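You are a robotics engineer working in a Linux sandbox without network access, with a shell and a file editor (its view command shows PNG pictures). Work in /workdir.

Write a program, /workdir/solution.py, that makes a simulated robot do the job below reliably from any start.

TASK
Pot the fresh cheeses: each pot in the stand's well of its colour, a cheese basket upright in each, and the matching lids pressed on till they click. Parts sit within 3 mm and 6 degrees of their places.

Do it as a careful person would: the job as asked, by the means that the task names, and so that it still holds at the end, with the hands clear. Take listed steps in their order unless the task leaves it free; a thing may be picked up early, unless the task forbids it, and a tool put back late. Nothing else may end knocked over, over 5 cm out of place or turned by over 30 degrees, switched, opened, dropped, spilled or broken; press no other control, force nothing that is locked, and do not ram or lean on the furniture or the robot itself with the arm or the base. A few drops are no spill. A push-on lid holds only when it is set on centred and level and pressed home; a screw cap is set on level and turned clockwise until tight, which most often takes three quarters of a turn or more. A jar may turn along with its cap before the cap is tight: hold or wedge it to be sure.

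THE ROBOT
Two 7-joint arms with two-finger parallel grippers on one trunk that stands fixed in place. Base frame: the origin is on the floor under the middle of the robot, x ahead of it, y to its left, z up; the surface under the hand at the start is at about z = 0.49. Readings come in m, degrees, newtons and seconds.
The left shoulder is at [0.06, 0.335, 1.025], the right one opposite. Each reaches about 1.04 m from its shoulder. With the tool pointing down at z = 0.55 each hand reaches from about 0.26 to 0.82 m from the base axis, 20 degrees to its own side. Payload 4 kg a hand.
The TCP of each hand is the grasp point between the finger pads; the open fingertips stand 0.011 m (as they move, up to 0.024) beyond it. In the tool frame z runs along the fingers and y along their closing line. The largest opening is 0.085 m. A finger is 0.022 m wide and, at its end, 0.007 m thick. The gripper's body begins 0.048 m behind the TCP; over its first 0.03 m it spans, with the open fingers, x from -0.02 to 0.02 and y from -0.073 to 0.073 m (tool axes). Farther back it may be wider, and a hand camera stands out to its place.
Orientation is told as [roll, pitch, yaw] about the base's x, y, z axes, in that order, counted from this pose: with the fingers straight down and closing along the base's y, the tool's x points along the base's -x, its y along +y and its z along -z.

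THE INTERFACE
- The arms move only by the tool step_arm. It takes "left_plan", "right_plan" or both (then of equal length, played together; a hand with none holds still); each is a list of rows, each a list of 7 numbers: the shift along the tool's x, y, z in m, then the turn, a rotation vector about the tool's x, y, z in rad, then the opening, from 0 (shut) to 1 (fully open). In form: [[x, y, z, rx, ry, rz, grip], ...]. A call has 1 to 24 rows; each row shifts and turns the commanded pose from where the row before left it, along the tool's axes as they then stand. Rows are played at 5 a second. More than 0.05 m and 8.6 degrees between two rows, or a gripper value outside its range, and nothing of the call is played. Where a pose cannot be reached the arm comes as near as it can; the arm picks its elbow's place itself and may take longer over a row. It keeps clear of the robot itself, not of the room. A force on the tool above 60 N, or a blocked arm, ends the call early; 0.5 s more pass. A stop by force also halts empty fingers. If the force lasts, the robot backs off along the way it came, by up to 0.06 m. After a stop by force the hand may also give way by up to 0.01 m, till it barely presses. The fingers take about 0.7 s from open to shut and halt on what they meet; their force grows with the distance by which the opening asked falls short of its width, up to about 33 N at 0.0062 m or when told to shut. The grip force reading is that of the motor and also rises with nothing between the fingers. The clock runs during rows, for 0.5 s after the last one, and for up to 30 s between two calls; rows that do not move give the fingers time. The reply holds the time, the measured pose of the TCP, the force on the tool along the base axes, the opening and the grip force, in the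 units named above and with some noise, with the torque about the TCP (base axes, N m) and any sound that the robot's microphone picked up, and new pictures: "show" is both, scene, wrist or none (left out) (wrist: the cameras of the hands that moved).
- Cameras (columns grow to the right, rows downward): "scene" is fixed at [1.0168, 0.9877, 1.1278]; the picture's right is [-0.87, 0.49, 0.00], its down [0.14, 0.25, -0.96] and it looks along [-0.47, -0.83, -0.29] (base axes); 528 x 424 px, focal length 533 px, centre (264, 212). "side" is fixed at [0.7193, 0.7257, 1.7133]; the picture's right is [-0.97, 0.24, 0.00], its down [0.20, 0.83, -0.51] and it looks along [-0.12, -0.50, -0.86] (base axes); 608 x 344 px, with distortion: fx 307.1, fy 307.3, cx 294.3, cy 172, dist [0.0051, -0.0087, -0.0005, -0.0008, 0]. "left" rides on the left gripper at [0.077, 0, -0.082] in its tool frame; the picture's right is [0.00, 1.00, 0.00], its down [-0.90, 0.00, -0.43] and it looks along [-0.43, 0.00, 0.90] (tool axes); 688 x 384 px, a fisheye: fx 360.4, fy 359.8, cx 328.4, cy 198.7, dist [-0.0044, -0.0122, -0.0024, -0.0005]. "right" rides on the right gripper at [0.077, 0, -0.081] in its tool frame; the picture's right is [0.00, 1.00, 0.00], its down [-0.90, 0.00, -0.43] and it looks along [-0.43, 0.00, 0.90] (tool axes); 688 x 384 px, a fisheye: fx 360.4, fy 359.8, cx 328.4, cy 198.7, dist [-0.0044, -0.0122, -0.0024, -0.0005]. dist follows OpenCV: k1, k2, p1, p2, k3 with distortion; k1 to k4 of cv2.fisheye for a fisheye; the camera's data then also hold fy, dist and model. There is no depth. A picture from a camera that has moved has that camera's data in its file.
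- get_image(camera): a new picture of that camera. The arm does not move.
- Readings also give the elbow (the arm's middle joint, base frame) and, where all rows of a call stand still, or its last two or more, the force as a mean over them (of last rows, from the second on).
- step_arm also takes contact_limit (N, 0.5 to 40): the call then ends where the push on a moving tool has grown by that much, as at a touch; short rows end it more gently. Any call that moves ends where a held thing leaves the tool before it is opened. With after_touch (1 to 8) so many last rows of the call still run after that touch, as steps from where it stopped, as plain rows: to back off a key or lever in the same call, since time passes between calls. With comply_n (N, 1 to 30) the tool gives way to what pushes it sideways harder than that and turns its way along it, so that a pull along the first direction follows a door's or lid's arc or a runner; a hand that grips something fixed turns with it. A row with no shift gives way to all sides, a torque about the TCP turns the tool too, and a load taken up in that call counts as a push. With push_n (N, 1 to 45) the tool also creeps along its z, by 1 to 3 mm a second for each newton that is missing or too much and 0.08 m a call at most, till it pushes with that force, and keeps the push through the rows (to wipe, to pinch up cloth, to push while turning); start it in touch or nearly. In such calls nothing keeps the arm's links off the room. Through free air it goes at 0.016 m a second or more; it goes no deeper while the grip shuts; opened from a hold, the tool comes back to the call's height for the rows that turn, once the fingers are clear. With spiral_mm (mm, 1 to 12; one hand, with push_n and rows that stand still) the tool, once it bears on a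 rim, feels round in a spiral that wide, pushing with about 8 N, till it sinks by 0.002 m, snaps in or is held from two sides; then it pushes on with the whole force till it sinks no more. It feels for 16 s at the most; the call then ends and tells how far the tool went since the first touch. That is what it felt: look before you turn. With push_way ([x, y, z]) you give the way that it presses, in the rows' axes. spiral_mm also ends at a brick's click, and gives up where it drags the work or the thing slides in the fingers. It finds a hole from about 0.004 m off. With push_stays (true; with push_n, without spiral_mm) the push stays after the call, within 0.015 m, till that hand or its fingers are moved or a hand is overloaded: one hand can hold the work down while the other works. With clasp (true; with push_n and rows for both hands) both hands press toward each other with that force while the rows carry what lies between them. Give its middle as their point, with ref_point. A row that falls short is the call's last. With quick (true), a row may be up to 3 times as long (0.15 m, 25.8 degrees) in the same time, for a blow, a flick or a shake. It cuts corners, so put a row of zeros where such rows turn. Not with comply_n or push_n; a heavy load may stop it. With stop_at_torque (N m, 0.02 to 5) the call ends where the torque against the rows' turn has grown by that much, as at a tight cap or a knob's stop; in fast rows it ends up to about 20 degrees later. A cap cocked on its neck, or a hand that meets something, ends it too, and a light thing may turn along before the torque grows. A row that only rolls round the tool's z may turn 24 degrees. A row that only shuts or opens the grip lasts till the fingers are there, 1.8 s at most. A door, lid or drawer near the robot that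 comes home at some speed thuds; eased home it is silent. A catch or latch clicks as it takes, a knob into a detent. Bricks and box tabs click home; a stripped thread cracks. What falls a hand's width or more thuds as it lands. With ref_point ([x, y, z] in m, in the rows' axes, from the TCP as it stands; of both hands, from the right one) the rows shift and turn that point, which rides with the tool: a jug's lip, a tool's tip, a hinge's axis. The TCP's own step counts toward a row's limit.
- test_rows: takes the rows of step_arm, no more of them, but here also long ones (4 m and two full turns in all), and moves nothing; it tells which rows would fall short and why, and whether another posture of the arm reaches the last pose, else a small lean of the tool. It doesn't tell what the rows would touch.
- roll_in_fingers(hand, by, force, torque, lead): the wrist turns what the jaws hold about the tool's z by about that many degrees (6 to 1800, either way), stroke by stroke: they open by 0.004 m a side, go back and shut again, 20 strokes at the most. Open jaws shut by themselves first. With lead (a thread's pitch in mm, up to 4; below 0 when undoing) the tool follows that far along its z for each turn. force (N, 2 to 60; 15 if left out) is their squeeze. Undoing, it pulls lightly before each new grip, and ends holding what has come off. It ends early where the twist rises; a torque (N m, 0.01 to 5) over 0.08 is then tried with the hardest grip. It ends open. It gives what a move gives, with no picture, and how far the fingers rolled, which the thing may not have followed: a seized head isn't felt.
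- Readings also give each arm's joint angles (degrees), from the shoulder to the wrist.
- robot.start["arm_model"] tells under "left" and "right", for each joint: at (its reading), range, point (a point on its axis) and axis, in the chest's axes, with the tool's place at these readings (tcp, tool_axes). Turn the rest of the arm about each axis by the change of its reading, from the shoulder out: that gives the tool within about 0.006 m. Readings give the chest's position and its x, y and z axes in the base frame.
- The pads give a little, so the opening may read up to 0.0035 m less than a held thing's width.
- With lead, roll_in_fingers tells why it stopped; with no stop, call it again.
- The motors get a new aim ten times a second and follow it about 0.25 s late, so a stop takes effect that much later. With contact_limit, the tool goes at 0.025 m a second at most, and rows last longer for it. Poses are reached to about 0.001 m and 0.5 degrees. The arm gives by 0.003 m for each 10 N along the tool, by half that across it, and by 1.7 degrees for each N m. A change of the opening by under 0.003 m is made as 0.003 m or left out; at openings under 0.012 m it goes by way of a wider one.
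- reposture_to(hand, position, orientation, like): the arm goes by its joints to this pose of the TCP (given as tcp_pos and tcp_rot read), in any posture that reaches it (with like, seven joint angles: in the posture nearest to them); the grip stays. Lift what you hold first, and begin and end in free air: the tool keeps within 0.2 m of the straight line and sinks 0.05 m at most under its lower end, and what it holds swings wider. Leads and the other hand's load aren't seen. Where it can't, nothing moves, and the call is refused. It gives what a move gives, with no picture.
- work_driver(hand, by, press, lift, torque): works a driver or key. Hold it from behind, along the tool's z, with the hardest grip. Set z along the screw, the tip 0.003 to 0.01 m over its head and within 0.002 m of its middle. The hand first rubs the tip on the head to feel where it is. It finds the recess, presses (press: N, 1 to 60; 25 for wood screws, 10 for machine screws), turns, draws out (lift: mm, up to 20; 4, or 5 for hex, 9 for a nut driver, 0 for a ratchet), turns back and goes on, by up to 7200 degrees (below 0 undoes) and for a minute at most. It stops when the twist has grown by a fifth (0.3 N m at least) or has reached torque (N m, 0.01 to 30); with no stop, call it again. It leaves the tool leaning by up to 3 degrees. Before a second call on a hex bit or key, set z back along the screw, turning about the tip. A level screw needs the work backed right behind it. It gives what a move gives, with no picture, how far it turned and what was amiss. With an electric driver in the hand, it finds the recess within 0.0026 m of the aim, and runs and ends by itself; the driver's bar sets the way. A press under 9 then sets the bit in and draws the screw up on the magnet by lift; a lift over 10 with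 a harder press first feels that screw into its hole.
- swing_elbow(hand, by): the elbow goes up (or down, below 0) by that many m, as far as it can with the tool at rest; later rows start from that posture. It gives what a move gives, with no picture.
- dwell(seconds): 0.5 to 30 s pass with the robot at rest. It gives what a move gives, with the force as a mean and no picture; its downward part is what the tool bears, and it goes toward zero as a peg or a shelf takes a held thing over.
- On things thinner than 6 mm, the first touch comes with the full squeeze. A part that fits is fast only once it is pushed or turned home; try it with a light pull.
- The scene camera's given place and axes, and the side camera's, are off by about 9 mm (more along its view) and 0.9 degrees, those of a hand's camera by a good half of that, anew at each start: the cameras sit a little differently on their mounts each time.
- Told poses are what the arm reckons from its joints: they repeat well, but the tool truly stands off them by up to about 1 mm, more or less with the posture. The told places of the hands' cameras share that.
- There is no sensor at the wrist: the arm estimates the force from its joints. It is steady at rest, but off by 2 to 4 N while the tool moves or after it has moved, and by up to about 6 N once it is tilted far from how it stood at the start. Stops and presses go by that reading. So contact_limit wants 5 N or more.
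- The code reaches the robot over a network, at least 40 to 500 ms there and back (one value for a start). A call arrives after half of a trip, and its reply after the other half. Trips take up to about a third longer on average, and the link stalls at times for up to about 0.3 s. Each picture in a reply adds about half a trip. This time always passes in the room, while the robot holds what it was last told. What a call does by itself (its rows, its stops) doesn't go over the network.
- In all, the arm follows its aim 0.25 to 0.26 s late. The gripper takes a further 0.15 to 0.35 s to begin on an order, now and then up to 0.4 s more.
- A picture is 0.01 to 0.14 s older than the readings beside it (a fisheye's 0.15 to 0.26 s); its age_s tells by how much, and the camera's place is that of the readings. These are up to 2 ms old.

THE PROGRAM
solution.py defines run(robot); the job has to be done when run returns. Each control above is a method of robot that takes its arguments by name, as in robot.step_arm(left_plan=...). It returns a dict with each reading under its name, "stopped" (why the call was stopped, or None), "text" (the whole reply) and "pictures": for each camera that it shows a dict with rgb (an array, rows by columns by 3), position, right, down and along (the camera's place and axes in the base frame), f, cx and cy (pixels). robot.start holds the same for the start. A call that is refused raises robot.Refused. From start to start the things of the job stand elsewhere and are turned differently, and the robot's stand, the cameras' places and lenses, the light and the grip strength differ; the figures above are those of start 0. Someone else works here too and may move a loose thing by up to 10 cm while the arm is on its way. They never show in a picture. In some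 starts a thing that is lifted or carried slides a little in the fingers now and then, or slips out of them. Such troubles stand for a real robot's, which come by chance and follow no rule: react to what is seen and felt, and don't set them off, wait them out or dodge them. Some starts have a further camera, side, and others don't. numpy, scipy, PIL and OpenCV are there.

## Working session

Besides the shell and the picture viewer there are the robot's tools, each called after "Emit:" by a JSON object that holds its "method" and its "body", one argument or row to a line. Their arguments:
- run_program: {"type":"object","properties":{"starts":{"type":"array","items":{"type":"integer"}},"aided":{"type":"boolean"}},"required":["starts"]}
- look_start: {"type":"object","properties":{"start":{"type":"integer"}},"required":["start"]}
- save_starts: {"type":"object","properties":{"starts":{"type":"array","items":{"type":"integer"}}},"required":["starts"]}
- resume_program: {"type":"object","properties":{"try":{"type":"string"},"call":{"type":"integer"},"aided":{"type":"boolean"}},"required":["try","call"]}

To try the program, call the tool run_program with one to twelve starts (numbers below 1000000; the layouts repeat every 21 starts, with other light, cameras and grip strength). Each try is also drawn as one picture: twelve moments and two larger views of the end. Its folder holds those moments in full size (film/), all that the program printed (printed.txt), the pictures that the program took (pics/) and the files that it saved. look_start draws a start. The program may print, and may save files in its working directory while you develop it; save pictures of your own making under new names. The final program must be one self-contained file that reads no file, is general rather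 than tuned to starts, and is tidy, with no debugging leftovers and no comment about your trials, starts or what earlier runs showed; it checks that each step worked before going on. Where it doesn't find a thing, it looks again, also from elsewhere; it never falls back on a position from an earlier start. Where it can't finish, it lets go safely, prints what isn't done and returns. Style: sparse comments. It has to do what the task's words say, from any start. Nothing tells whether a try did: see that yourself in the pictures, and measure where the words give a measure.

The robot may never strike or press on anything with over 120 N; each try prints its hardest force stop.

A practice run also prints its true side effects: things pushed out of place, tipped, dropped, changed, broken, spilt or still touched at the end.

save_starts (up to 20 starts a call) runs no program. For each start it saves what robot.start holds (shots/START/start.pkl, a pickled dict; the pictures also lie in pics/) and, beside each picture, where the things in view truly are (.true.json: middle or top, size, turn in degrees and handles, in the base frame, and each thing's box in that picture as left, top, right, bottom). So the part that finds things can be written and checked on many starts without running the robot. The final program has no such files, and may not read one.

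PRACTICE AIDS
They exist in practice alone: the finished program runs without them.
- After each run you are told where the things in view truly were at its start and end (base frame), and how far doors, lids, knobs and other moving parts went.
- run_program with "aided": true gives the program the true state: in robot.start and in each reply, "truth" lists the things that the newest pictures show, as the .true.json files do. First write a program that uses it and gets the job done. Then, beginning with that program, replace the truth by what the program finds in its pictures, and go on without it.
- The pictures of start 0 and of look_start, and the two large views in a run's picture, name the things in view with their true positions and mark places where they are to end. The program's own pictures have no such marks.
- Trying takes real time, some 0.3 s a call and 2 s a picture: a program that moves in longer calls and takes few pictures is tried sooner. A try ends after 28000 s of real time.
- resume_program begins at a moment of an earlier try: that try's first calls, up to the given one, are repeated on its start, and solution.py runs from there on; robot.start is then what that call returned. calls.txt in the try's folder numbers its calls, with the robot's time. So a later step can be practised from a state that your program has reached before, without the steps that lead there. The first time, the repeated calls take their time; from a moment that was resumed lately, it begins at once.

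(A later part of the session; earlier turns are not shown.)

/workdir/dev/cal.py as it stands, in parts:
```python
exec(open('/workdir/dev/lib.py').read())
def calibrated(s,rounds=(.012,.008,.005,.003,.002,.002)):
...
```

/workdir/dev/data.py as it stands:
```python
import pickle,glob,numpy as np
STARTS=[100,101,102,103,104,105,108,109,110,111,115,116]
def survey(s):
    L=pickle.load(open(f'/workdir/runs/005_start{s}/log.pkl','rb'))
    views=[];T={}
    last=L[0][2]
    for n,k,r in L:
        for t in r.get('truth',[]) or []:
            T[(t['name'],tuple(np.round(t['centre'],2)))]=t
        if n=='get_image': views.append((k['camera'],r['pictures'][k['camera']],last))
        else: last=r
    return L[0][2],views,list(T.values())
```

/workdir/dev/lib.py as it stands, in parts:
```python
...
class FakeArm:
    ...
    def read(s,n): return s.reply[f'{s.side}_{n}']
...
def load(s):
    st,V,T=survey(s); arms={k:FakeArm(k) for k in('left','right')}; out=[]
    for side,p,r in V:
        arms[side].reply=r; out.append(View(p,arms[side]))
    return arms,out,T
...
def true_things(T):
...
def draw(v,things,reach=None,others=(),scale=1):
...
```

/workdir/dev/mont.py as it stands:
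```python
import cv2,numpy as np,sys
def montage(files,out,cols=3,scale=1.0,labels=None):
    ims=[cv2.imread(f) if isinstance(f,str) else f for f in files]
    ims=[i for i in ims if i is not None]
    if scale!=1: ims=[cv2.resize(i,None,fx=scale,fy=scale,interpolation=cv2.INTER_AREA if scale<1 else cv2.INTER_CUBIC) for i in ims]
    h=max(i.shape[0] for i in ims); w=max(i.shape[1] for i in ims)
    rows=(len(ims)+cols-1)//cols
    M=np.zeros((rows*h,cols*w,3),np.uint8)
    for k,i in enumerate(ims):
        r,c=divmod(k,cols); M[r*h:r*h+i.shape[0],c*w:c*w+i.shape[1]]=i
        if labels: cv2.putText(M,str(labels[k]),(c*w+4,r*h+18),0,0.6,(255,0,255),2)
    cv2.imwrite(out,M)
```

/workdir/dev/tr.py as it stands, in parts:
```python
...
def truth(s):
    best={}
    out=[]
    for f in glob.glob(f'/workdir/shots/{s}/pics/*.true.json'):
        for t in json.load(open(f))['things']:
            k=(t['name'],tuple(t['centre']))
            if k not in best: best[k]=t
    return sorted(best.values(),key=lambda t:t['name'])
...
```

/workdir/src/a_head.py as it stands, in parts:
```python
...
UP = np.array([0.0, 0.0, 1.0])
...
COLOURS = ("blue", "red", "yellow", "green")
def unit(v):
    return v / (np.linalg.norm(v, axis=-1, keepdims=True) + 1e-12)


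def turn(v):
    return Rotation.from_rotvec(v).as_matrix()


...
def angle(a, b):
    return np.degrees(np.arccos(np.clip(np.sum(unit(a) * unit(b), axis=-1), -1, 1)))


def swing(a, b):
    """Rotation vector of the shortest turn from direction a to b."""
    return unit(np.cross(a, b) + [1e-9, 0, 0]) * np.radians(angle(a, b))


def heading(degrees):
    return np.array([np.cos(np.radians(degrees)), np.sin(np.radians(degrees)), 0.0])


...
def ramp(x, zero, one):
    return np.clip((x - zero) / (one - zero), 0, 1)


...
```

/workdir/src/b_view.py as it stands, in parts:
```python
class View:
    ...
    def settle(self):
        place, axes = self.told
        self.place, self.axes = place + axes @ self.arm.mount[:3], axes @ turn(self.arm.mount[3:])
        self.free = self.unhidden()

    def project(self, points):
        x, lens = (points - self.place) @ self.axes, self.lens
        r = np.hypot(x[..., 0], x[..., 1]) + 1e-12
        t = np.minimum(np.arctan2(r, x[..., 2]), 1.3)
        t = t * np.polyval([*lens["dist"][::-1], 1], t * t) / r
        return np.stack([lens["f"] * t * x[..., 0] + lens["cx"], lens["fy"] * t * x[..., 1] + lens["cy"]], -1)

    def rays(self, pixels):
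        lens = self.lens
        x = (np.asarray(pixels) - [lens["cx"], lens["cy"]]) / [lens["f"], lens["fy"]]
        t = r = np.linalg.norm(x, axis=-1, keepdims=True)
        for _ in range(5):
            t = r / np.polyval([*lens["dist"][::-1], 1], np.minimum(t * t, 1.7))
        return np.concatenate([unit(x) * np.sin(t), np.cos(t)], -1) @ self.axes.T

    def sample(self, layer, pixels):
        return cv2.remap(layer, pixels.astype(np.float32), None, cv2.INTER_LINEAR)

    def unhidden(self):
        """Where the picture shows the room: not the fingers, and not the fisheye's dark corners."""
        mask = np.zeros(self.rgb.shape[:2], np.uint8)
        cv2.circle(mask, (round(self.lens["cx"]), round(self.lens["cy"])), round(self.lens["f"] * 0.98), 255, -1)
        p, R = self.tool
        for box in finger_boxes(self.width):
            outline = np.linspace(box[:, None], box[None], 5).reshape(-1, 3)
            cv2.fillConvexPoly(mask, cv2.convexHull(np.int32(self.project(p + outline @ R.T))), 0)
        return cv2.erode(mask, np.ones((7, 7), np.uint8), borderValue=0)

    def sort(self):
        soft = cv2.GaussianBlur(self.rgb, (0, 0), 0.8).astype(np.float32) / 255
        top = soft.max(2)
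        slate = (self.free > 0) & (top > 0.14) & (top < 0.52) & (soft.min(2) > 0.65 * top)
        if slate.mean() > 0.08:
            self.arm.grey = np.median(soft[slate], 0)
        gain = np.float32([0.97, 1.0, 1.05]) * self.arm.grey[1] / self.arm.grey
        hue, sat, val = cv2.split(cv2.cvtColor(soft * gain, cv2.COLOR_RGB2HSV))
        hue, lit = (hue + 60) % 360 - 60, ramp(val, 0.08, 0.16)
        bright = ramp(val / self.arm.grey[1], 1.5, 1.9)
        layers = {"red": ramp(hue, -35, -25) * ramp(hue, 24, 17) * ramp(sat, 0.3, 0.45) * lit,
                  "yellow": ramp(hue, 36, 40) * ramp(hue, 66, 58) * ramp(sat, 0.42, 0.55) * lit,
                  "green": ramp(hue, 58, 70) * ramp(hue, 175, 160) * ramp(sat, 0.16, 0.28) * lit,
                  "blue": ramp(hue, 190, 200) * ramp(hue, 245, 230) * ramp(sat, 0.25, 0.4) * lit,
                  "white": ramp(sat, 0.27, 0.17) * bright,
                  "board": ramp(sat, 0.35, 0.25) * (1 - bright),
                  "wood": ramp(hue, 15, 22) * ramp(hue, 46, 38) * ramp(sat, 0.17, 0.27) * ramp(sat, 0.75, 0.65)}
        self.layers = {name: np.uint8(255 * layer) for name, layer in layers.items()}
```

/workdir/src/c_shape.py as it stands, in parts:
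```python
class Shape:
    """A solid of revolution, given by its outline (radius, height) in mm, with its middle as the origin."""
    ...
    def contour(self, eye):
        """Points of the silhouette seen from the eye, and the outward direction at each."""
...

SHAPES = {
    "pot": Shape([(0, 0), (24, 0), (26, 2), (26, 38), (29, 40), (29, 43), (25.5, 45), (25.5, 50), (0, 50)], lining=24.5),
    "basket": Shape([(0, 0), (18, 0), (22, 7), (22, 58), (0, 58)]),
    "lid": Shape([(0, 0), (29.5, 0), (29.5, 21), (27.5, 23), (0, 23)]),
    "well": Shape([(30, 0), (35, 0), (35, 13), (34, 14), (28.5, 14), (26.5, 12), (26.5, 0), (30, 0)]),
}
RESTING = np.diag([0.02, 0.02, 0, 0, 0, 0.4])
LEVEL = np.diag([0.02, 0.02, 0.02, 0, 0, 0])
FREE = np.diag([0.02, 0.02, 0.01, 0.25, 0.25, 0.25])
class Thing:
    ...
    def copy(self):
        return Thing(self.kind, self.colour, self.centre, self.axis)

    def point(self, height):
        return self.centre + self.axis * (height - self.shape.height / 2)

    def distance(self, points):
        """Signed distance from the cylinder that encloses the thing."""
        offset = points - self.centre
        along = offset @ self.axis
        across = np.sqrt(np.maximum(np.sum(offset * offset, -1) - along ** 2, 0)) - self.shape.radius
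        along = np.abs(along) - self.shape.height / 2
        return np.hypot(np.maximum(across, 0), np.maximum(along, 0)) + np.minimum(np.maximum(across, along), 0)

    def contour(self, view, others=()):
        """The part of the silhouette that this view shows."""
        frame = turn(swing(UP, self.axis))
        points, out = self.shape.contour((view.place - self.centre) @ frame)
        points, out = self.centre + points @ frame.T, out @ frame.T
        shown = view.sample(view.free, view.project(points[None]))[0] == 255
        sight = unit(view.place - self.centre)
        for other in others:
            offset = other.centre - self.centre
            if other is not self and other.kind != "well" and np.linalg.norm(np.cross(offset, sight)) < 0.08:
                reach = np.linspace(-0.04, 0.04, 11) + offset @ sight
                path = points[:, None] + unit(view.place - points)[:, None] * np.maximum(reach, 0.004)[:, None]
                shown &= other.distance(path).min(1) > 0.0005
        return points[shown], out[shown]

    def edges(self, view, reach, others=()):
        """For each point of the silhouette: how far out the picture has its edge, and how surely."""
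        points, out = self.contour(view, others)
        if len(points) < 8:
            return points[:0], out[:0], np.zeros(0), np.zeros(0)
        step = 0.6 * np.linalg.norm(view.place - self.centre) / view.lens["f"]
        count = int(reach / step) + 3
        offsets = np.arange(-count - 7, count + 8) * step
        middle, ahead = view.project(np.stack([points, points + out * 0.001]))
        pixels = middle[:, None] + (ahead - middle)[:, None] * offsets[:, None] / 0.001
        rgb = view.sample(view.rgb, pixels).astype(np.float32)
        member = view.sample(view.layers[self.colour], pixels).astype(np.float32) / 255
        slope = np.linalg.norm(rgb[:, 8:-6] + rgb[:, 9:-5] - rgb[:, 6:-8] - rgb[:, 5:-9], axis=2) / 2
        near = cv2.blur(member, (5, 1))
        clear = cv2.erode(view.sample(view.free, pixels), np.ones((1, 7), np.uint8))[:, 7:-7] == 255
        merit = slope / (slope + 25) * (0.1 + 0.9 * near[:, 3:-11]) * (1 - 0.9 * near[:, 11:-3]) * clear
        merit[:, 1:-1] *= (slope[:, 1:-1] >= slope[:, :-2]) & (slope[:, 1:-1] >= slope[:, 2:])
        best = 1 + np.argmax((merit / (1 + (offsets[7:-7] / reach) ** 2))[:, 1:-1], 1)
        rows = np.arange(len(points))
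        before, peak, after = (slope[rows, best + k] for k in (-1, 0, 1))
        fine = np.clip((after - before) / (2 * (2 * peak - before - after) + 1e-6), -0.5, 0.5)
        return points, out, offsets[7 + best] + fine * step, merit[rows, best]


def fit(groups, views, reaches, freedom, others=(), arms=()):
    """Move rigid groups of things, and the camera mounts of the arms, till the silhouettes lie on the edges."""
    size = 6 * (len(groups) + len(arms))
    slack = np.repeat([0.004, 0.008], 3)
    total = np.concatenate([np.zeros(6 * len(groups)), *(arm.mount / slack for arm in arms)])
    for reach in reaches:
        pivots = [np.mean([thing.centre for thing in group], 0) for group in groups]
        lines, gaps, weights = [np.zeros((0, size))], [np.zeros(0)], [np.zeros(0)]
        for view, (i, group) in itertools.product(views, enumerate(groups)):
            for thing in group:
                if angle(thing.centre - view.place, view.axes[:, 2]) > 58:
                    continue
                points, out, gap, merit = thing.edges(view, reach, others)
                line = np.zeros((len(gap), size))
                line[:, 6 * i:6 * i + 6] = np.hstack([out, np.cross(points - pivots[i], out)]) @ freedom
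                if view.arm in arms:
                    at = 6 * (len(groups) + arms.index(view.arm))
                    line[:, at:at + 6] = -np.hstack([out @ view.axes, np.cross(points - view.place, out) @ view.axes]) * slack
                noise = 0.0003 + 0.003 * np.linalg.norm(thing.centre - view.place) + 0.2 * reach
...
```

```bash
cd /workdir; python3 - <<'E'
import re
s=open('/workdir/src/c_shape.py').read()
a=s.index('SHAPES = {'); b=s.index('RESTING')
s=s[:a]+'''SHAPES = {
    "pot": Shape([(0, 0), (24, 0), (26.1, 2), (26.1, 39), (29, 41), (29, 42.5), (26.2, 44), (26.2, 49), (25.4, 50), (0, 50)], 24.5),
    "basket": Shape([(0, 0), (18.3, 0), (22.1, 6), (22.1, 58), (0, 58)]),
    "lid": Shape([(0, 0), (29.6, 0), (29.6, 21.4), (28, 23), (0, 23)]),
    "well": Shape([(30, 0), (34.7, 0), (34.7, 13), (33.7, 14), (28.7, 14), (26.7, 11), (26.7, 0), (30, 0)]),
}
'''+s[b:]
open('/workdir/src/c_shape.py','w').write(s)
E
cat > dev/pix.py <<'E'
exec(open('/workdir/dev/cal.py').read())
D={}
rng=np.random.default_rng(0)
for s in STARTS:
    arms,V,TT=calibrated(s); T=survey(s)[2]; bc=np.array([t for t in T if 'board' in t['name']][0]['centre'])
    for v in V:
        soft=cv2.GaussianBlur(v.rgb,(0,0),.8).astype(np.float32)/255; top=soft.max(2)
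        sl=(v.free>0)&(top>.14)&(top<.52)&(soft.min(2)>.65*top); grey=np.median(soft[sl],0)
        def add(k,X):
            if len(X)==0: return
            u=v.project(X[None]); ok=v.sample(v.free,u)[0]==255
            px=v.sample(soft,u)[0][ok]; D.setdefault(k,[]).append(np.hstack([px,np.tile(grey,(len(px),1))]))
        for t in TT:
            if angle(t.centre-v.place,v.axes[:,2])>50: continue
            X,o=t.contour(v,TT)
            if t.kind=='pot':
                k=np.abs((X-t.centre)@t.axis)<0.024; k|=(X-t.centre)@t.axis<0; X,o=X[k],o[k]
            for d in dict(pot=(.002,),well=(.003,),lid=(.002,.005,.012),basket=(.002,.005,.012))[t.kind]: add(t.colour+' '+t.kind,X-o*d)
        X=np.column_stack([rng.uniform(.3,.95,1500),rng.uniform(-.33,bc[1]+.41,1500),np.full(1500,.77)])
        X=X[(np.abs(X-bc)[:,:2]>[.165,.395]).any(1)&(angle(X-v.place,v.axes[:,2])<50)]
        path=X[:,None]+unit(v.place-X)[:,None]*np.linspace(0,.15,16)[:,None]
        for t in TT: 
            k=t.distance(path).min(1)>.004; X,path=X[k],path[k]
        add('wood',X)
pickle.dump({k:np.concatenate(v) for k,v in D.items()},open('/workdir/dev/pix.pkl','wb'))
E
python3 dev/pix.py; python3 - <<'E'
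exec(open('dev/lib.py').read())
D=pickle.load(open('dev/pix.pkl','rb')); ims=[]
K=['wood','yellow lid','yellow pot','yellow well','white basket','red lid','red pot','green lid','green pot']
for k in K:
    d=D[k]; px=d[:,:3]*np.float32([.97,1,1.05])*d[:,4:5]/d[:,3:]
    hsv=cv2.cvtColor(px[None].astype(np.float32),cv2.COLOR_RGB2HSV)[0]
    h=np.histogram2d(hsv[:,1],(hsv[:,0]+20)%360,bins=[100,150],range=[[0,1],[0,150]])[0][::-1]
    im=cv2.resize(cv2.applyColorMap(np.uint8(np.log1p(h)/np.log1p(h.max())*255),cv2.COLORMAP_INFERNO),None,fx=4,fy=4,interpolation=0)
    for d in range(0,600,40): cv2.line(im,(d,0),(d,400),(80,80,80),1); cv2.line(im,(0,d),(600,d),(80,80,80),1); cv2.putText(im,str(d//4-20),(d,395),0,.4,(255,255,255))
    ims.append(im)
montage(ims,'v/a.png',3,1,K)
d=D['white basket']; print(np.percentile(d[:,:3].max(1)/d[:,4],[1,5,20,50]))
E
```

```text
[1.388 1.805 2.367 2.742]
```

View /workdir/v/a.png

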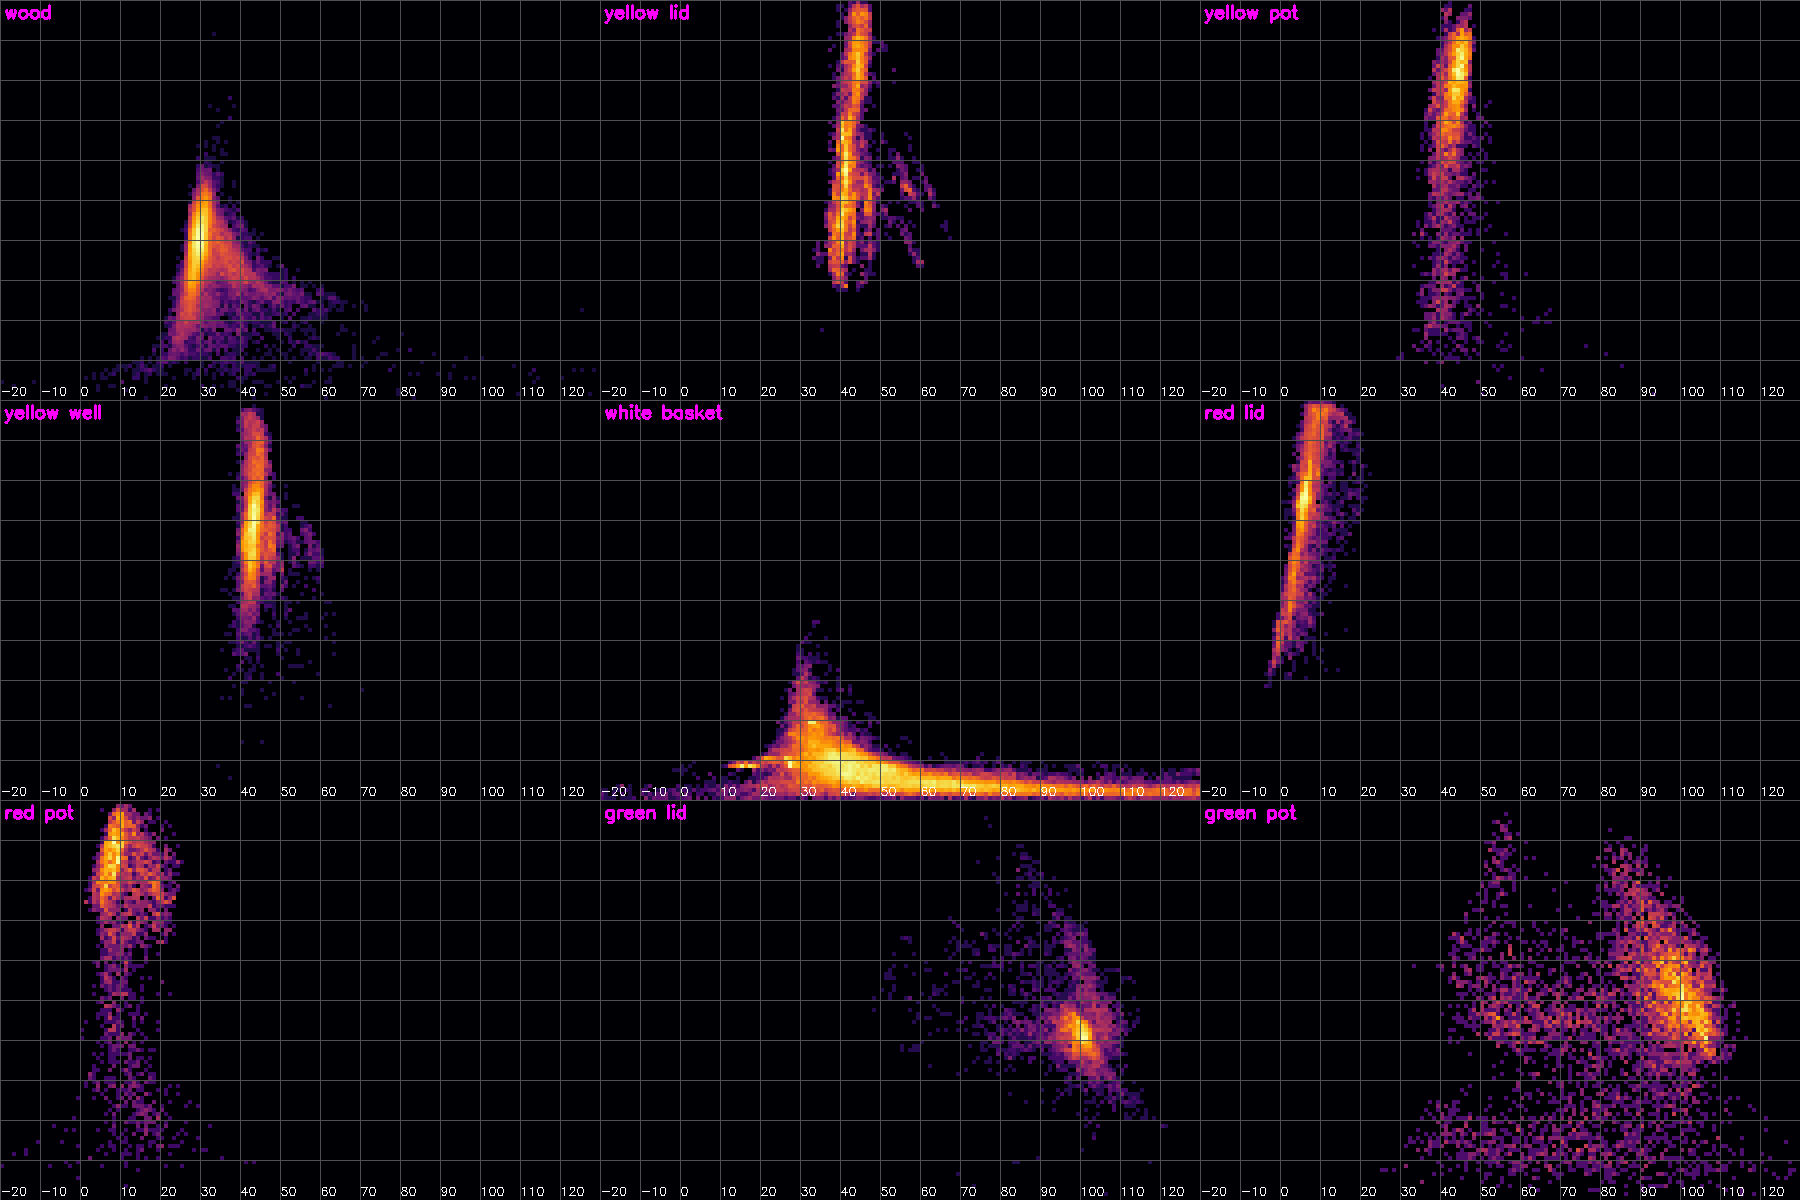

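```bash
cd /workdir; python3 - <<'E'
s=open('/workdir/src/b_view.py').read()
a=s.index('        hue, lit =')
s=s[:a]+'''        hue, light = (hue + 60) % 360 - 60, val / self.arm.grey[1]
        lit, bright, clipped = ramp(val, 0.08, 0.16), ramp(light, 1.4, 1.8), ramp(top, 0.93, 0.99)
        layers = {"red": ramp(hue, -35, -25) * ramp(hue - 8 * sat, 19, 13) * ramp(sat, 0.27, 0.4) * lit,
                  "yellow": ramp(hue, 34, 38) * ramp(hue, 68, 60) * ramp(sat - 0.13 * clipped, 0.27, 0.4) * ramp(light, 0.9, 1.3),
                  "green": ramp(hue - 14 * bright, 46, 58) * ramp(hue, 175, 160) * ramp(sat, 0.2, 0.32) * lit,
                  "blue": ramp(hue, 190, 200) * ramp(hue, 245, 230) * ramp(sat, 0.25, 0.4) * lit,
                  "white": ramp(sat, 0.27, 0.15) * bright,
                  "board": ramp(sat, 0.35, 0.25) * (1 - bright),
                  "wood": ramp(hue, 15, 22) * ramp(hue - 20 * clipped, 42, 36) * ramp(sat, 0.14, 0.22) * ramp(sat, 0.75, 0.65)}
        self.layers = {name: np.uint8(255 * layer) for name, layer in layers.items()}

    def cover(self, mask, points, margin=0):
        """Blank out the convex outline of these points."""
        outline = cv2.convexHull(np.int32(self.project(points)))
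        cv2.fillConvexPoly(mask, outline, 0)
        cv2.polylines(mask, [outline], True, 0, 2 * margin + 1)

    def facing(self, point, limit=58):
        return angle(point - self.place, self.axes[:, 2]) < limit
'''
s=s.replace('''            outline = np.linspace(box[:, None], box[None], 5).reshape(-1, 3)
            cv2.fillConvexPoly(mask, cv2.convexHull(np.int32(self.project(p + outline @ R.T))), 0)
''','''            self.cover(mask, p + np.linspace(box[:, None], box[None], 5).reshape(-1, 3) @ R.T)
''')
open('/workdir/src/b_view.py','w').write(s)
s=open('/workdir/src/c_shape.py').read()
s=s.replace('''angle(thing.centre - view.place, view.axes[:, 2]) > 58''','''not view.facing(thing.centre)''')
s=s.replace('''    def contour(self, view, others=()):''','''    def hull(self):
        """Points on the thing's surface that span it."""
        spokes = np.array([heading(a) for a in range(0, 360, 20)])
        r, h = self.shape.outline[1:-1].T[..., None, None]
        return self.centre + (r * spokes + h * UP).reshape(-1, 3) @ turn(swing(UP, self.axis)).T

    def rest_on(self, height):
        self.centre[2] += height - self.hull()[:, 2].min()
        return self

    def contour(self, view, others=()):''')
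s=s.replace('''def fit(groups''','''    def match(self, views, others=()):
        """How well the views bear this pose out, from 0 to 1, and on how many points of the silhouette."""
        scores = [np.zeros(0)]
        for view in views:
            if view.facing(self.centre):
                tolerance = 0.0006 + 0.002 * np.linalg.norm(self.centre - view.place)
                _, _, gap, merit = self.edges(view, 0.002, others)
                scores.append(np.minimum(merit / 0.5, 1) * np.exp(-(gap / tolerance) ** 2))
        scores = np.concatenate(scores)
        return scores.sum() / (len(scores) + 3), len(scores)


def fit(groups''').replace('''merit[rows, best]


    def match''','''merit[rows, best]

    def match''')
open('/workdir/src/c_shape.py','w').write(s)
E
cat > src/d_scene.py <<'E'


CELL = 0.004
GRID = np.stack(np.meshgrid(np.arange(0.2, 1.05, CELL), np.arange(-0.5, 0.85, CELL), indexing="ij"), -1)
COARSE = (0.014, 0.01, 0.006, 0.004, 0.003, 0.002)
FINE = (0.005, 0.003, 0.002, 0.0015)
BOARD = STAND = 0.014


def from_above(views, names, height):
    """Colour layers of the views laid onto a level plane, and the weight with which each cell is seen."""
    points = np.dstack([GRID, np.full(GRID.shape[:2], height)])
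    sums, seen = np.zeros((len(names), *GRID.shape[:2]), np.float32), np.zeros(GRID.shape[:2], np.float32)
    for view in views:
        pixels = view.project(points)
        weight = view.sample(view.free, pixels) / 255 * np.maximum(unit(view.place - points)[..., 2], 0) ** 4
        sums += [view.sample(view.layers[name], pixels) / 255 * weight for name in names]
        seen += weight
    return sums / (seen + 0.01), seen


def find_wells(views, heights):
    """Four rings, one of each colour, on the corners of the stand's rectangle."""
    radius = np.hypot(*np.mgrid[-12:13, -12:13]) * CELL
    ring, outside = np.abs(radius - 0.031) < 0.004, np.abs(radius - 0.043) < 0.004
    kernel = np.float32(ring / ring.sum() - outside / outside.sum())
    best = 2.0, None
    for height in heights:
        peaks = []
        for layer in from_above(views, COLOURS, height)[0]:
            score = cv2.filter2D(np.float32(layer), -1, kernel)
            cells = np.argwhere((score == cv2.dilate(score, np.ones((9, 9)))) & (score > 0.3))
            peaks.append(sorted(((score[i, j], *GRID[i, j]) for i, j in cells), reverse=True)[:4])
        for choice in map(np.array, itertools.product(*peaks)):
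            spans = sorted(np.linalg.norm(a - b) for a, b in itertools.combinations(choice[:, 1:], 2))
            score = choice[:, 0].sum() - 20 * np.abs(spans - np.repeat([0.092, 0.096, 0.133], 2)).max()
            if score > best[0]:
                best = score, [Thing("well", c, [x, y, height - 0.003]) for c, (_, x, y) in zip(COLOURS, choice)]
    return best[1]


class Scene:
    """What is known of the work top: the stand with what sits in it, and the loose parts."""

    def __init__(self, wells):
        self.wells, self.seated, self.loose = wells, [], []

    @property
    def board(self):
        return np.mean([well.point(0)[2] for well in self.wells]) - STAND

    @property
    def table(self):
        return self.board - BOARD

    def everything(self):
        return self.wells + self.seated + self.loose

    def stand_frame(self):
        centres = np.array([well.centre for well in self.wells])
        side = unit(min(centres[1:] - centres[0], key=np.linalg.norm) * [1, 1, 0])
        return centres.mean(0) * [1, 1, 0] + self.board * UP, np.stack([side, np.cross(UP, side), UP], 1)

    def missing(self, kind, colour):
        known = sum(thing.kind == kind and thing.colour == colour for thing in self.seated + self.loose)
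        return known < (4 if kind == "basket" else 1)

    def blobs(self, view, colour):
        """Places under patches of this colour that no known thing explains, the most telling first."""
        mask = np.uint8((view.layers[colour] > 127) & (view.free > 0))
        for thing in self.everything():
            if view.facing(thing.centre, 70):
                view.cover(mask, thing.hull(), 2)
        if colour == "white":
            middle, frame = self.stand_frame()
            outline = [[*np.clip(0.115 * heading(a)[:2], -0.096, 0.096), z] for a in range(0, 360, 10) for z in (0, STAND)]
            view.cover(mask, middle + np.array(outline) @ frame.T, 2)
        _, _, stats, _ = cv2.connectedComponentsWithStats(cv2.morphologyEx(mask, cv2.MORPH_OPEN, np.ones((3, 3))))
        for left, top, width, height, area in stats[1:]:
            ray = view.rays([left + width / 2, top + height / 2])
            reach = (self.board + 0.018 - view.place[2]) / min(ray[2], -0.1)
            spot, scale = view.place + reach * ray, reach / view.lens["f"]
            inside = (spot[:2] > GRID[0, 0]).all() and (spot[:2] < GRID[-1, -1]).all()
            if inside and ray[2] < -0.6 and area * scale ** 2 > 0.0003 and 0.035 < max(width, height) * scale < 0.11:
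                yield abs(np.sqrt(width * height) * scale - 0.06) + 0.05 * ray[2], spot

    def identify(self, kinds, colour, spot, views):
        """The kind and pose that best explain the views at this spot."""
        others = self.everything()
        probe = Thing(kinds[0], colour, spot)
        views = sorted(views, key=lambda v: -v.facing(spot) * len(probe.contour(v, others)[0]) / np.linalg.norm(v.place - spot) ** 2)[:5]
        axes = [UP, -UP] + [heading(a) for a in range(0, 360, 45)] + [unit(UP + 0.4 * heading(a)) for a in range(0, 360, 90)]
        guesses = [Thing(kind, colour, spot, axis).rest_on(self.board - 0.005) for kind in kinds for axis in axes]
        for reaches, keep in ((COARSE[:3], 6), (COARSE[3:] + FINE, 1)):
            for guess in guesses:
                fit([[guess]], views, reaches, FREE, others)
            guesses = sorted(guesses, key=lambda guess: -guess.match(views, others)[0])[:keep]
        return guesses[0], *guesses[0].match(views, others)

    def detect(self, views):
        """Look in the views for the parts that are not known."""
        for colour in (*COLOURS, "white"):
            tried = []
            while kinds := [kind for kind in (["basket"] if colour == "white" else ["pot", "lid"]) if self.missing(kind, colour)]:
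                spots = [blob for view in views for blob in self.blobs(view, colour)
                         if all(np.linalg.norm(blob[1] - old) > 0.015 for old in tried)]
                if not spots or len(tried) > 12:
                    break
                tried.append(min(spots, key=lambda blob: blob[0])[1])
                thing, score, count = self.identify(kinds, colour, tried[-1], views)
                print('try',colour,tried[-1],thing,thing.centre,round(score,2),count) if DEBUG else 0
                if score > 0.45 and count > 50 and abs(thing.hull()[:, 2].min() - self.board) < 0.05:
                    self.loose.append(thing)
E
cat > dev/t1.py <<'E'
exec(open('/workdir/dev/lib.py').read())
import time
DEBUG=len(sys.argv)>1
for s in (list(map(int,sys.argv[1:])) or STARTS):
    arms,V,T=load(s); TT=true_things(T); t0=time.time()
    L,R=V[7:],V[:7]
    wells=find_wells([V[9]],np.arange(0.7,0.92,0.01)); t1=time.time()
    w0=np.array([w.centre for w in wells])
    fit([[w] for w in wells],L[:3],COARSE+FINE,LEVEL,arms=[arms['left']])
    fit([wells],R,COARSE+FINE,RESTING*0,arms=[arms['right']])
    for v in V: v.settle()
    sc=Scene(wells); sc.detect(V); t2=time.time()
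    pre=np.array([w.centre-t.centre for w,t in zip(wells,TT)]).mean(0)*1e3
    fit([[t] for t in sc.everything()],V,FINE,FREE,sc.everything(),list(arms.values()))
    E=[];A=[];S=[]
    for t in TT[4:]:
        c=[u for u in sc.loose if u.kind==t.kind and u.colour==t.colour and np.linalg.norm(u.centre-t.centre)<.01]
        if not c: print('  MISSED',t,t.centre); continue
        E.append((c[0].centre-t.centre)*1e3); A.append(angle(c[0].axis,UP)-t.truth['tilt']); S.append(c[0].match(V,sc.everything())[0])
    E=np.array(E)
    print(s,len(sc.loose),'t %.1f %.1f'%(t1-t0,t2-t1),'init',(w0-[t.centre for t in TT[:4]]).mean(0).round(3)*1e3,'wells',pre.round(1),(np.array([w.centre-t.centre for w,t in zip(wells,TT)]).mean(0)*1e3).round(1),'mean',E.mean(0).round(1),'max',abs(E-E.mean(0)).max(0).round(1),'tilt',np.abs(A).max().round(1),'score',np.min(S).round(2),np.mean(S).round(2))
E
python3 dev/t1.py 100 111; python3 dev/t1.py
```

```text
Traceback (most recent call last):
  File "/workdir/dev/t1.py", line 12, in <module>
    sc=Scene(wells); sc.detect(V); t2=time.time()
                     ~~~~~~~~~^^^
  File "/workdir/src/d_scene.py", line 110, in detect
    thing, score, count = self.identify(kinds, colour, tried[-1], views)
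                          ~~~~~~~~~~~~~^^^^^^^^^^^^^^^^^^^^^^^^^^^^^^^^^
  File "/workdir/src/d_scene.py", line 91, in identify
    views = sorted(views, key=lambda v: -v.facing(spot) * len(probe.contour(v, others)[0]) / np.linalg.norm(v.place - spot) ** 2)[:5]
            ~~~~~~^^^^^^^^^^^^^^^^^^^^^^^^^^^^^^^^^^^^^^^^^^^^^^^^^^^^^^^^^^^^^^^^^^^^^^^^^^^^^^^^^^^^^^^^^^^^^^^^^^^^^^^^^^^^^^^
  File "/workdir/src/d_scene.py", line 91, in <lambda>
    views = sorted(views, key=lambda v: -v.facing(spot) * len(probe.contour(v, others)[0]) / np.linalg.norm(v.place - spot) ** 2)[:5]
                                        ^^^^^^^^^^^^^^^
TypeError: The numpy boolean negative, the `-` operator, is not supported, use the `~` operator or the logical_not function instead.
Traceback (most recent call last):
  File "/workdir/dev/t1.py", line 12, in <module>
    sc=Scene(wells); sc.detect(V); t2=time.time()
                     ~~~~~~~~~^^^
  File "/workdir/src/d_scene.py", line 110, in detect
    thing, score, count = self.identify(kinds, colour, tried[-1], views)
                          ~~~~~~~~~~~~~^^^^^^^^^^^^^^^^^^^^^^^^^^^^^^^^^
  File "/workdir/src/d_scene.py", line 91, in identify
    views = sorted(views, key=lambda v: -v.facing(spot) * len(probe.contour(v, others)[0]) / np.linalg.norm(v.place - spot) ** 2)[:5]
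            ~~~~~~^^^^^^^^^^^^^^^^^^^^^^^^^^^^^^^^^^^^^^^^^^^^^^^^^^^^^^^^^^^^^^^^^^^^^^^^^^^^^^^^^^^^^^^^^^^^^^^^^^^^^^^^^^^^^^^
  File "/workdir/src/d_scene.py", line 91, in <lambda>
    views = sorted(views, key=lambda v: -v.facing(spot) * len(probe.contour(v, others)[0]) / np.linalg.norm(v.place - spot) ** 2)[:5]
                                        ^^^^^^^^^^^^^^^
TypeError: The numpy boolean negative, the `-` operator, is not supported, use the `~` operator or the logical_not function instead.
```

```bash
cd /workdir; python3 - <<'E'
s=open('/workdir/src/d_scene.py').read()
s=s.replace('''        views = sorted(views, key=lambda v: -v.facing(spot) * len(probe.contour(v, others)[0]) / np.linalg.norm(v.place - spot) ** 2)[:5]
''','''        views = [view for view in views if view.facing(spot)]
        views = sorted(views, key=lambda v: -len(probe.contour(v, others)[0]) / np.linalg.norm(v.place - spot) ** 2)[:5]
''')
open('/workdir/src/d_scene.py','w').write(s)
E
python3 dev/t1.py 100 111; python3 dev/t1.py
```

```text
try blue [0.746 0.48  0.802] blue lid [0.747 0.479 0.796] 0.54 264
try blue [ 0.549 -0.231  0.802] blue pot [ 0.553 -0.235  0.795] 0.44 523
try blue [ 0.565 -0.233  0.802] blue pot [ 0.553 -0.235  0.795] 0.44 523
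try blue [ 0.551 -0.215  0.802] blue pot [ 0.553 -0.235  0.795] 0.44 523
try red [0.548 0.336 0.802] red pot [0.545 0.334 0.809] 0.55 570
try red [ 0.733 -0.086  0.802] red lid [ 0.734 -0.084  0.793] 0.7 292
try yellow [ 0.522 -0.067  0.802] yellow lid [ 0.523 -0.064  0.795] 0.84 302
try yellow [0.657 0.336 0.802] yellow pot [0.66  0.334 0.808] 0.4 374
try yellow [0.657 0.313 0.802] yellow pot [0.659 0.334 0.809] 0.44 551
try green [0.507 0.426 0.802] green lid [0.507 0.423 0.795] 0.65 255
try green [0.661 0.023 0.802] green pot [0.66  0.025 0.806] 0.54 603
try white [0.662 0.498 0.802] basket [0.665 0.504 0.81 ] 0.63 365
try white [0.656 0.414 0.802] basket [0.648 0.408 0.812] 0.54 380
try white [ 0.741 -0.173  0.802] basket [ 0.741 -0.174  0.812] 0.68 323
try white [ 0.468 -0.186  0.802] basket [ 0.471 -0.187  0.809] 0.61 375
  MISSED blue pot [ 0.552 -0.234  0.795]
  MISSED yellow pot [0.66  0.335 0.809]
100 10 t 0.6 14.5 init [-5. -3. -8.] wells [-0.1 -0.4 -0.4] [-0.5 -0.2  0.4] mean [-0.5 -0.3  0.6] max [0.7 0.5 1.6] tilt 2.8 score 0.57 0.76
try blue [0.618 0.591 0.799] blue lid [0.615 0.592 0.791] 0.89 254
try blue [0.536 0.041 0.799] blue pot [0.534 0.045 0.807] 0.65 571
try red [ 0.722 -0.108  0.799] red lid [ 0.724 -0.108  0.792] 0.75 284
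try red [0.438 0.324 0.799] red pot [0.43  0.326 0.799] 0.6 604
try yellow [ 0.515 -0.092  0.799] yellow lid [ 0.515 -0.091  0.792] 0.76 290
try yellow [0.782 0.142 0.799] yellow pot [0.797 0.146 0.792] 0.22 573
try yellow [0.584 0.718 0.799] yellow pot [0.584 0.727 0.806] 0.09 262
try yellow [0.758 0.274 0.799] yellow pot [0.77  0.276 0.799] 0.47 571
try green [0.506 0.548 0.799] green lid [0.509 0.547 0.791] 0.74 244
try green [0.799 0.144 0.799] green pot [0.797 0.144 0.792] 0.57 399
try white [ 0.622 -0.033  0.799] basket [ 0.627 -0.027  0.811] 0.85 404
try white [0.55  0.475 0.799] basket [0.546 0.469 0.809] 0.89 367
try white [0.679 0.461 0.799] basket [0.682 0.455 0.809] 0.86 332
try white [ 0.619 -0.211  0.799] basket [ 0.61  -0.213  0.801] 0.07 404
try white [ 0.529 -0.194  0.799] basket [ 0.528 -0.19   0.798] 0.61 340
111 12 t 0.5 17.4 init [ -4.  -1. -18.] wells [ 0.4 -0.4 -2.9] [ 0.6 -0.5 -1.7] mean [ 0.8 -0.8 -1.5] max [0.6 0.3 1.2] tilt 178.7 score 0.52 0.76
  MISSED blue pot [ 0.552 -0.234  0.795]
  MISSED yellow pot [0.66  0.335 0.809]
100 10 t 0.8 15.9 init [-5. -3. -8.] wells [-0.1 -0.4 -0.4] [-0.5 -0.2  0.4] mean [-0.5 -0.3  0.6] max [0.7 0.5 1.6] tilt 2.8 score 0.57 0.76
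101 12 t 0.5 14.5 init [-2.  4. -8.] wells [ 1.   0.6 -1.5] [ 1.   0.5 -1.6] mean [ 1.3  0.6 -1.8] max [1.2 1.  1. ] tilt 179.0 score 0.55 0.75
  MISSED green pot [ 0.819 -0.02   0.803]
  MISSED yellow pot [0.71  0.285 0.809]
102 10 t 0.8 18.4 init [-6.  5. -8.] wells [ 0.2 -0.4  0. ] [ 0.3 -0.5 -0.5] mean [ 0.4 -0.5 -0.8] max [0.6 0.4 0.8] tilt 179.4 score 0.64 0.83
103 12 t 0.5 12.7 init [3. 0. 2.] wells [ 0.1 -1.4 -2.3] [-0.1 -0.6  0. ] mean [ 0.  -0.5  0. ] max [0.4 1.3 1.1] tilt 135.4 score 0.59 0.74
104 12 t 0.5 13.7 init [0. 0. 2.] wells [-0.7 -0.6  1.3] [-0.5 -0.6  0.2] mean [-0.4 -0.3  0. ] max [0.4 1.  1. ] tilt 145.3 score 0.56 0.75
105 12 t 0.7 10.1 init [ 4.  0. -8.] wells [-0.1 -1.  -0.3] [ 0.1 -0.9 -0.1] mean [ 0.3 -0.8  0.3] max [0.5 0.6 5.4] tilt 179.7 score 0.56 0.77
108 12 t 0.4 9.1 init [-4.  4. -8.] wells [-0.1  0.2  0.7] [ 0.   0.1 -0.5] mean [ 0.1  0.1 -0.2] max [0.7 1.  5.7] tilt 179.8 score 0.65 0.79
  MISSED green pot [0.769 0.138 0.803]
109 11 t 0.4 11.8 init [ 7.  4. 12.] wells [0.5 0.  1.1] [ 0.6 -0.2  0.4] mean [ 0.4 -0.6  0.5] max [0.7 0.7 5.8] tilt 179.9 score 0.55 0.73
110 12 t 0.4 9.3 init [ 0. -2.  2.] wells [-0.7 -0.2  0.8] [-0.4 -0.3 -0. ] mean [-0.3 -0.2  0. ] max [0.7 0.5 1.4] tilt 133.8 score 0.5 0.75
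111 12 t 0.4 11.2 init [ -4.  -1. -18.] wells [ 0.4 -0.4 -2.9] [ 0.6 -0.5 -1.7] mean [ 0.8 -0.8 -1.5] max [0.6 0.3 1.2] tilt 178.7 score 0.52 0.76
  MISSED green pot [0.77  0.171 0.803]
115 11 t 0.4 11.3 init [-8.  2. -8.] wells [-1.   0.4 -0.1] [-0.7  0.3  0.6] mean [-0.5  0.4  1.1] max [0.9 1.1 0.7] tilt 2.7 score 0.57 0.71
116 12 t 0.4 9.8 init [-1. -2.  2.] wells [0.  0.2 2.1] [-0.2  0.3  0.7] mean [-0.2 -0.1  1.1] max [1.1 0.8 5.4] tilt 179.5 score 0.45 0.71
```

```bash
cd /workdir; cat >> dev/cal.py <<'E'
def crop(v,t,others=(),half=60,scale=4,reach=.002):
    im=draw(v,[t],reach,others,scale); u=np.int32(v.project(t.centre)*scale); h=half*scale
    im=cv2.copyMakeBorder(im,h*2,h*2,h*2,h*2,0); u=np.clip(u,-h,np.array(im.shape[1::-1])-3*h-1)
    return im[u[1]+h:u[1]+3*h,u[0]+h:u[0]+3*h].copy()
E
python3 - <<'E'
exec(open('dev/cal.py').read())
ims=[];lab=[]
for s,names in((100,('yellow pot','blue pot')),(102,('green pot',)),(109,('green pot',))):
    arms,V,TT=calibrated(s)
    for t in TT:
        if str(t) in names:
            vs=sorted([v for v in V if v.facing(t.centre)],key=lambda v:-len(t.contour(v,TT)[0])/np.linalg.norm(v.place-t.centre)**2)[:4]
            for v in vs: ims.append(crop(v,t,TT,56)); lab.append('%.2f %d'%t.match([v],TT))
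montage(ims,'v/a.png',4,1,lab)
E
```

```text
(no output)
```

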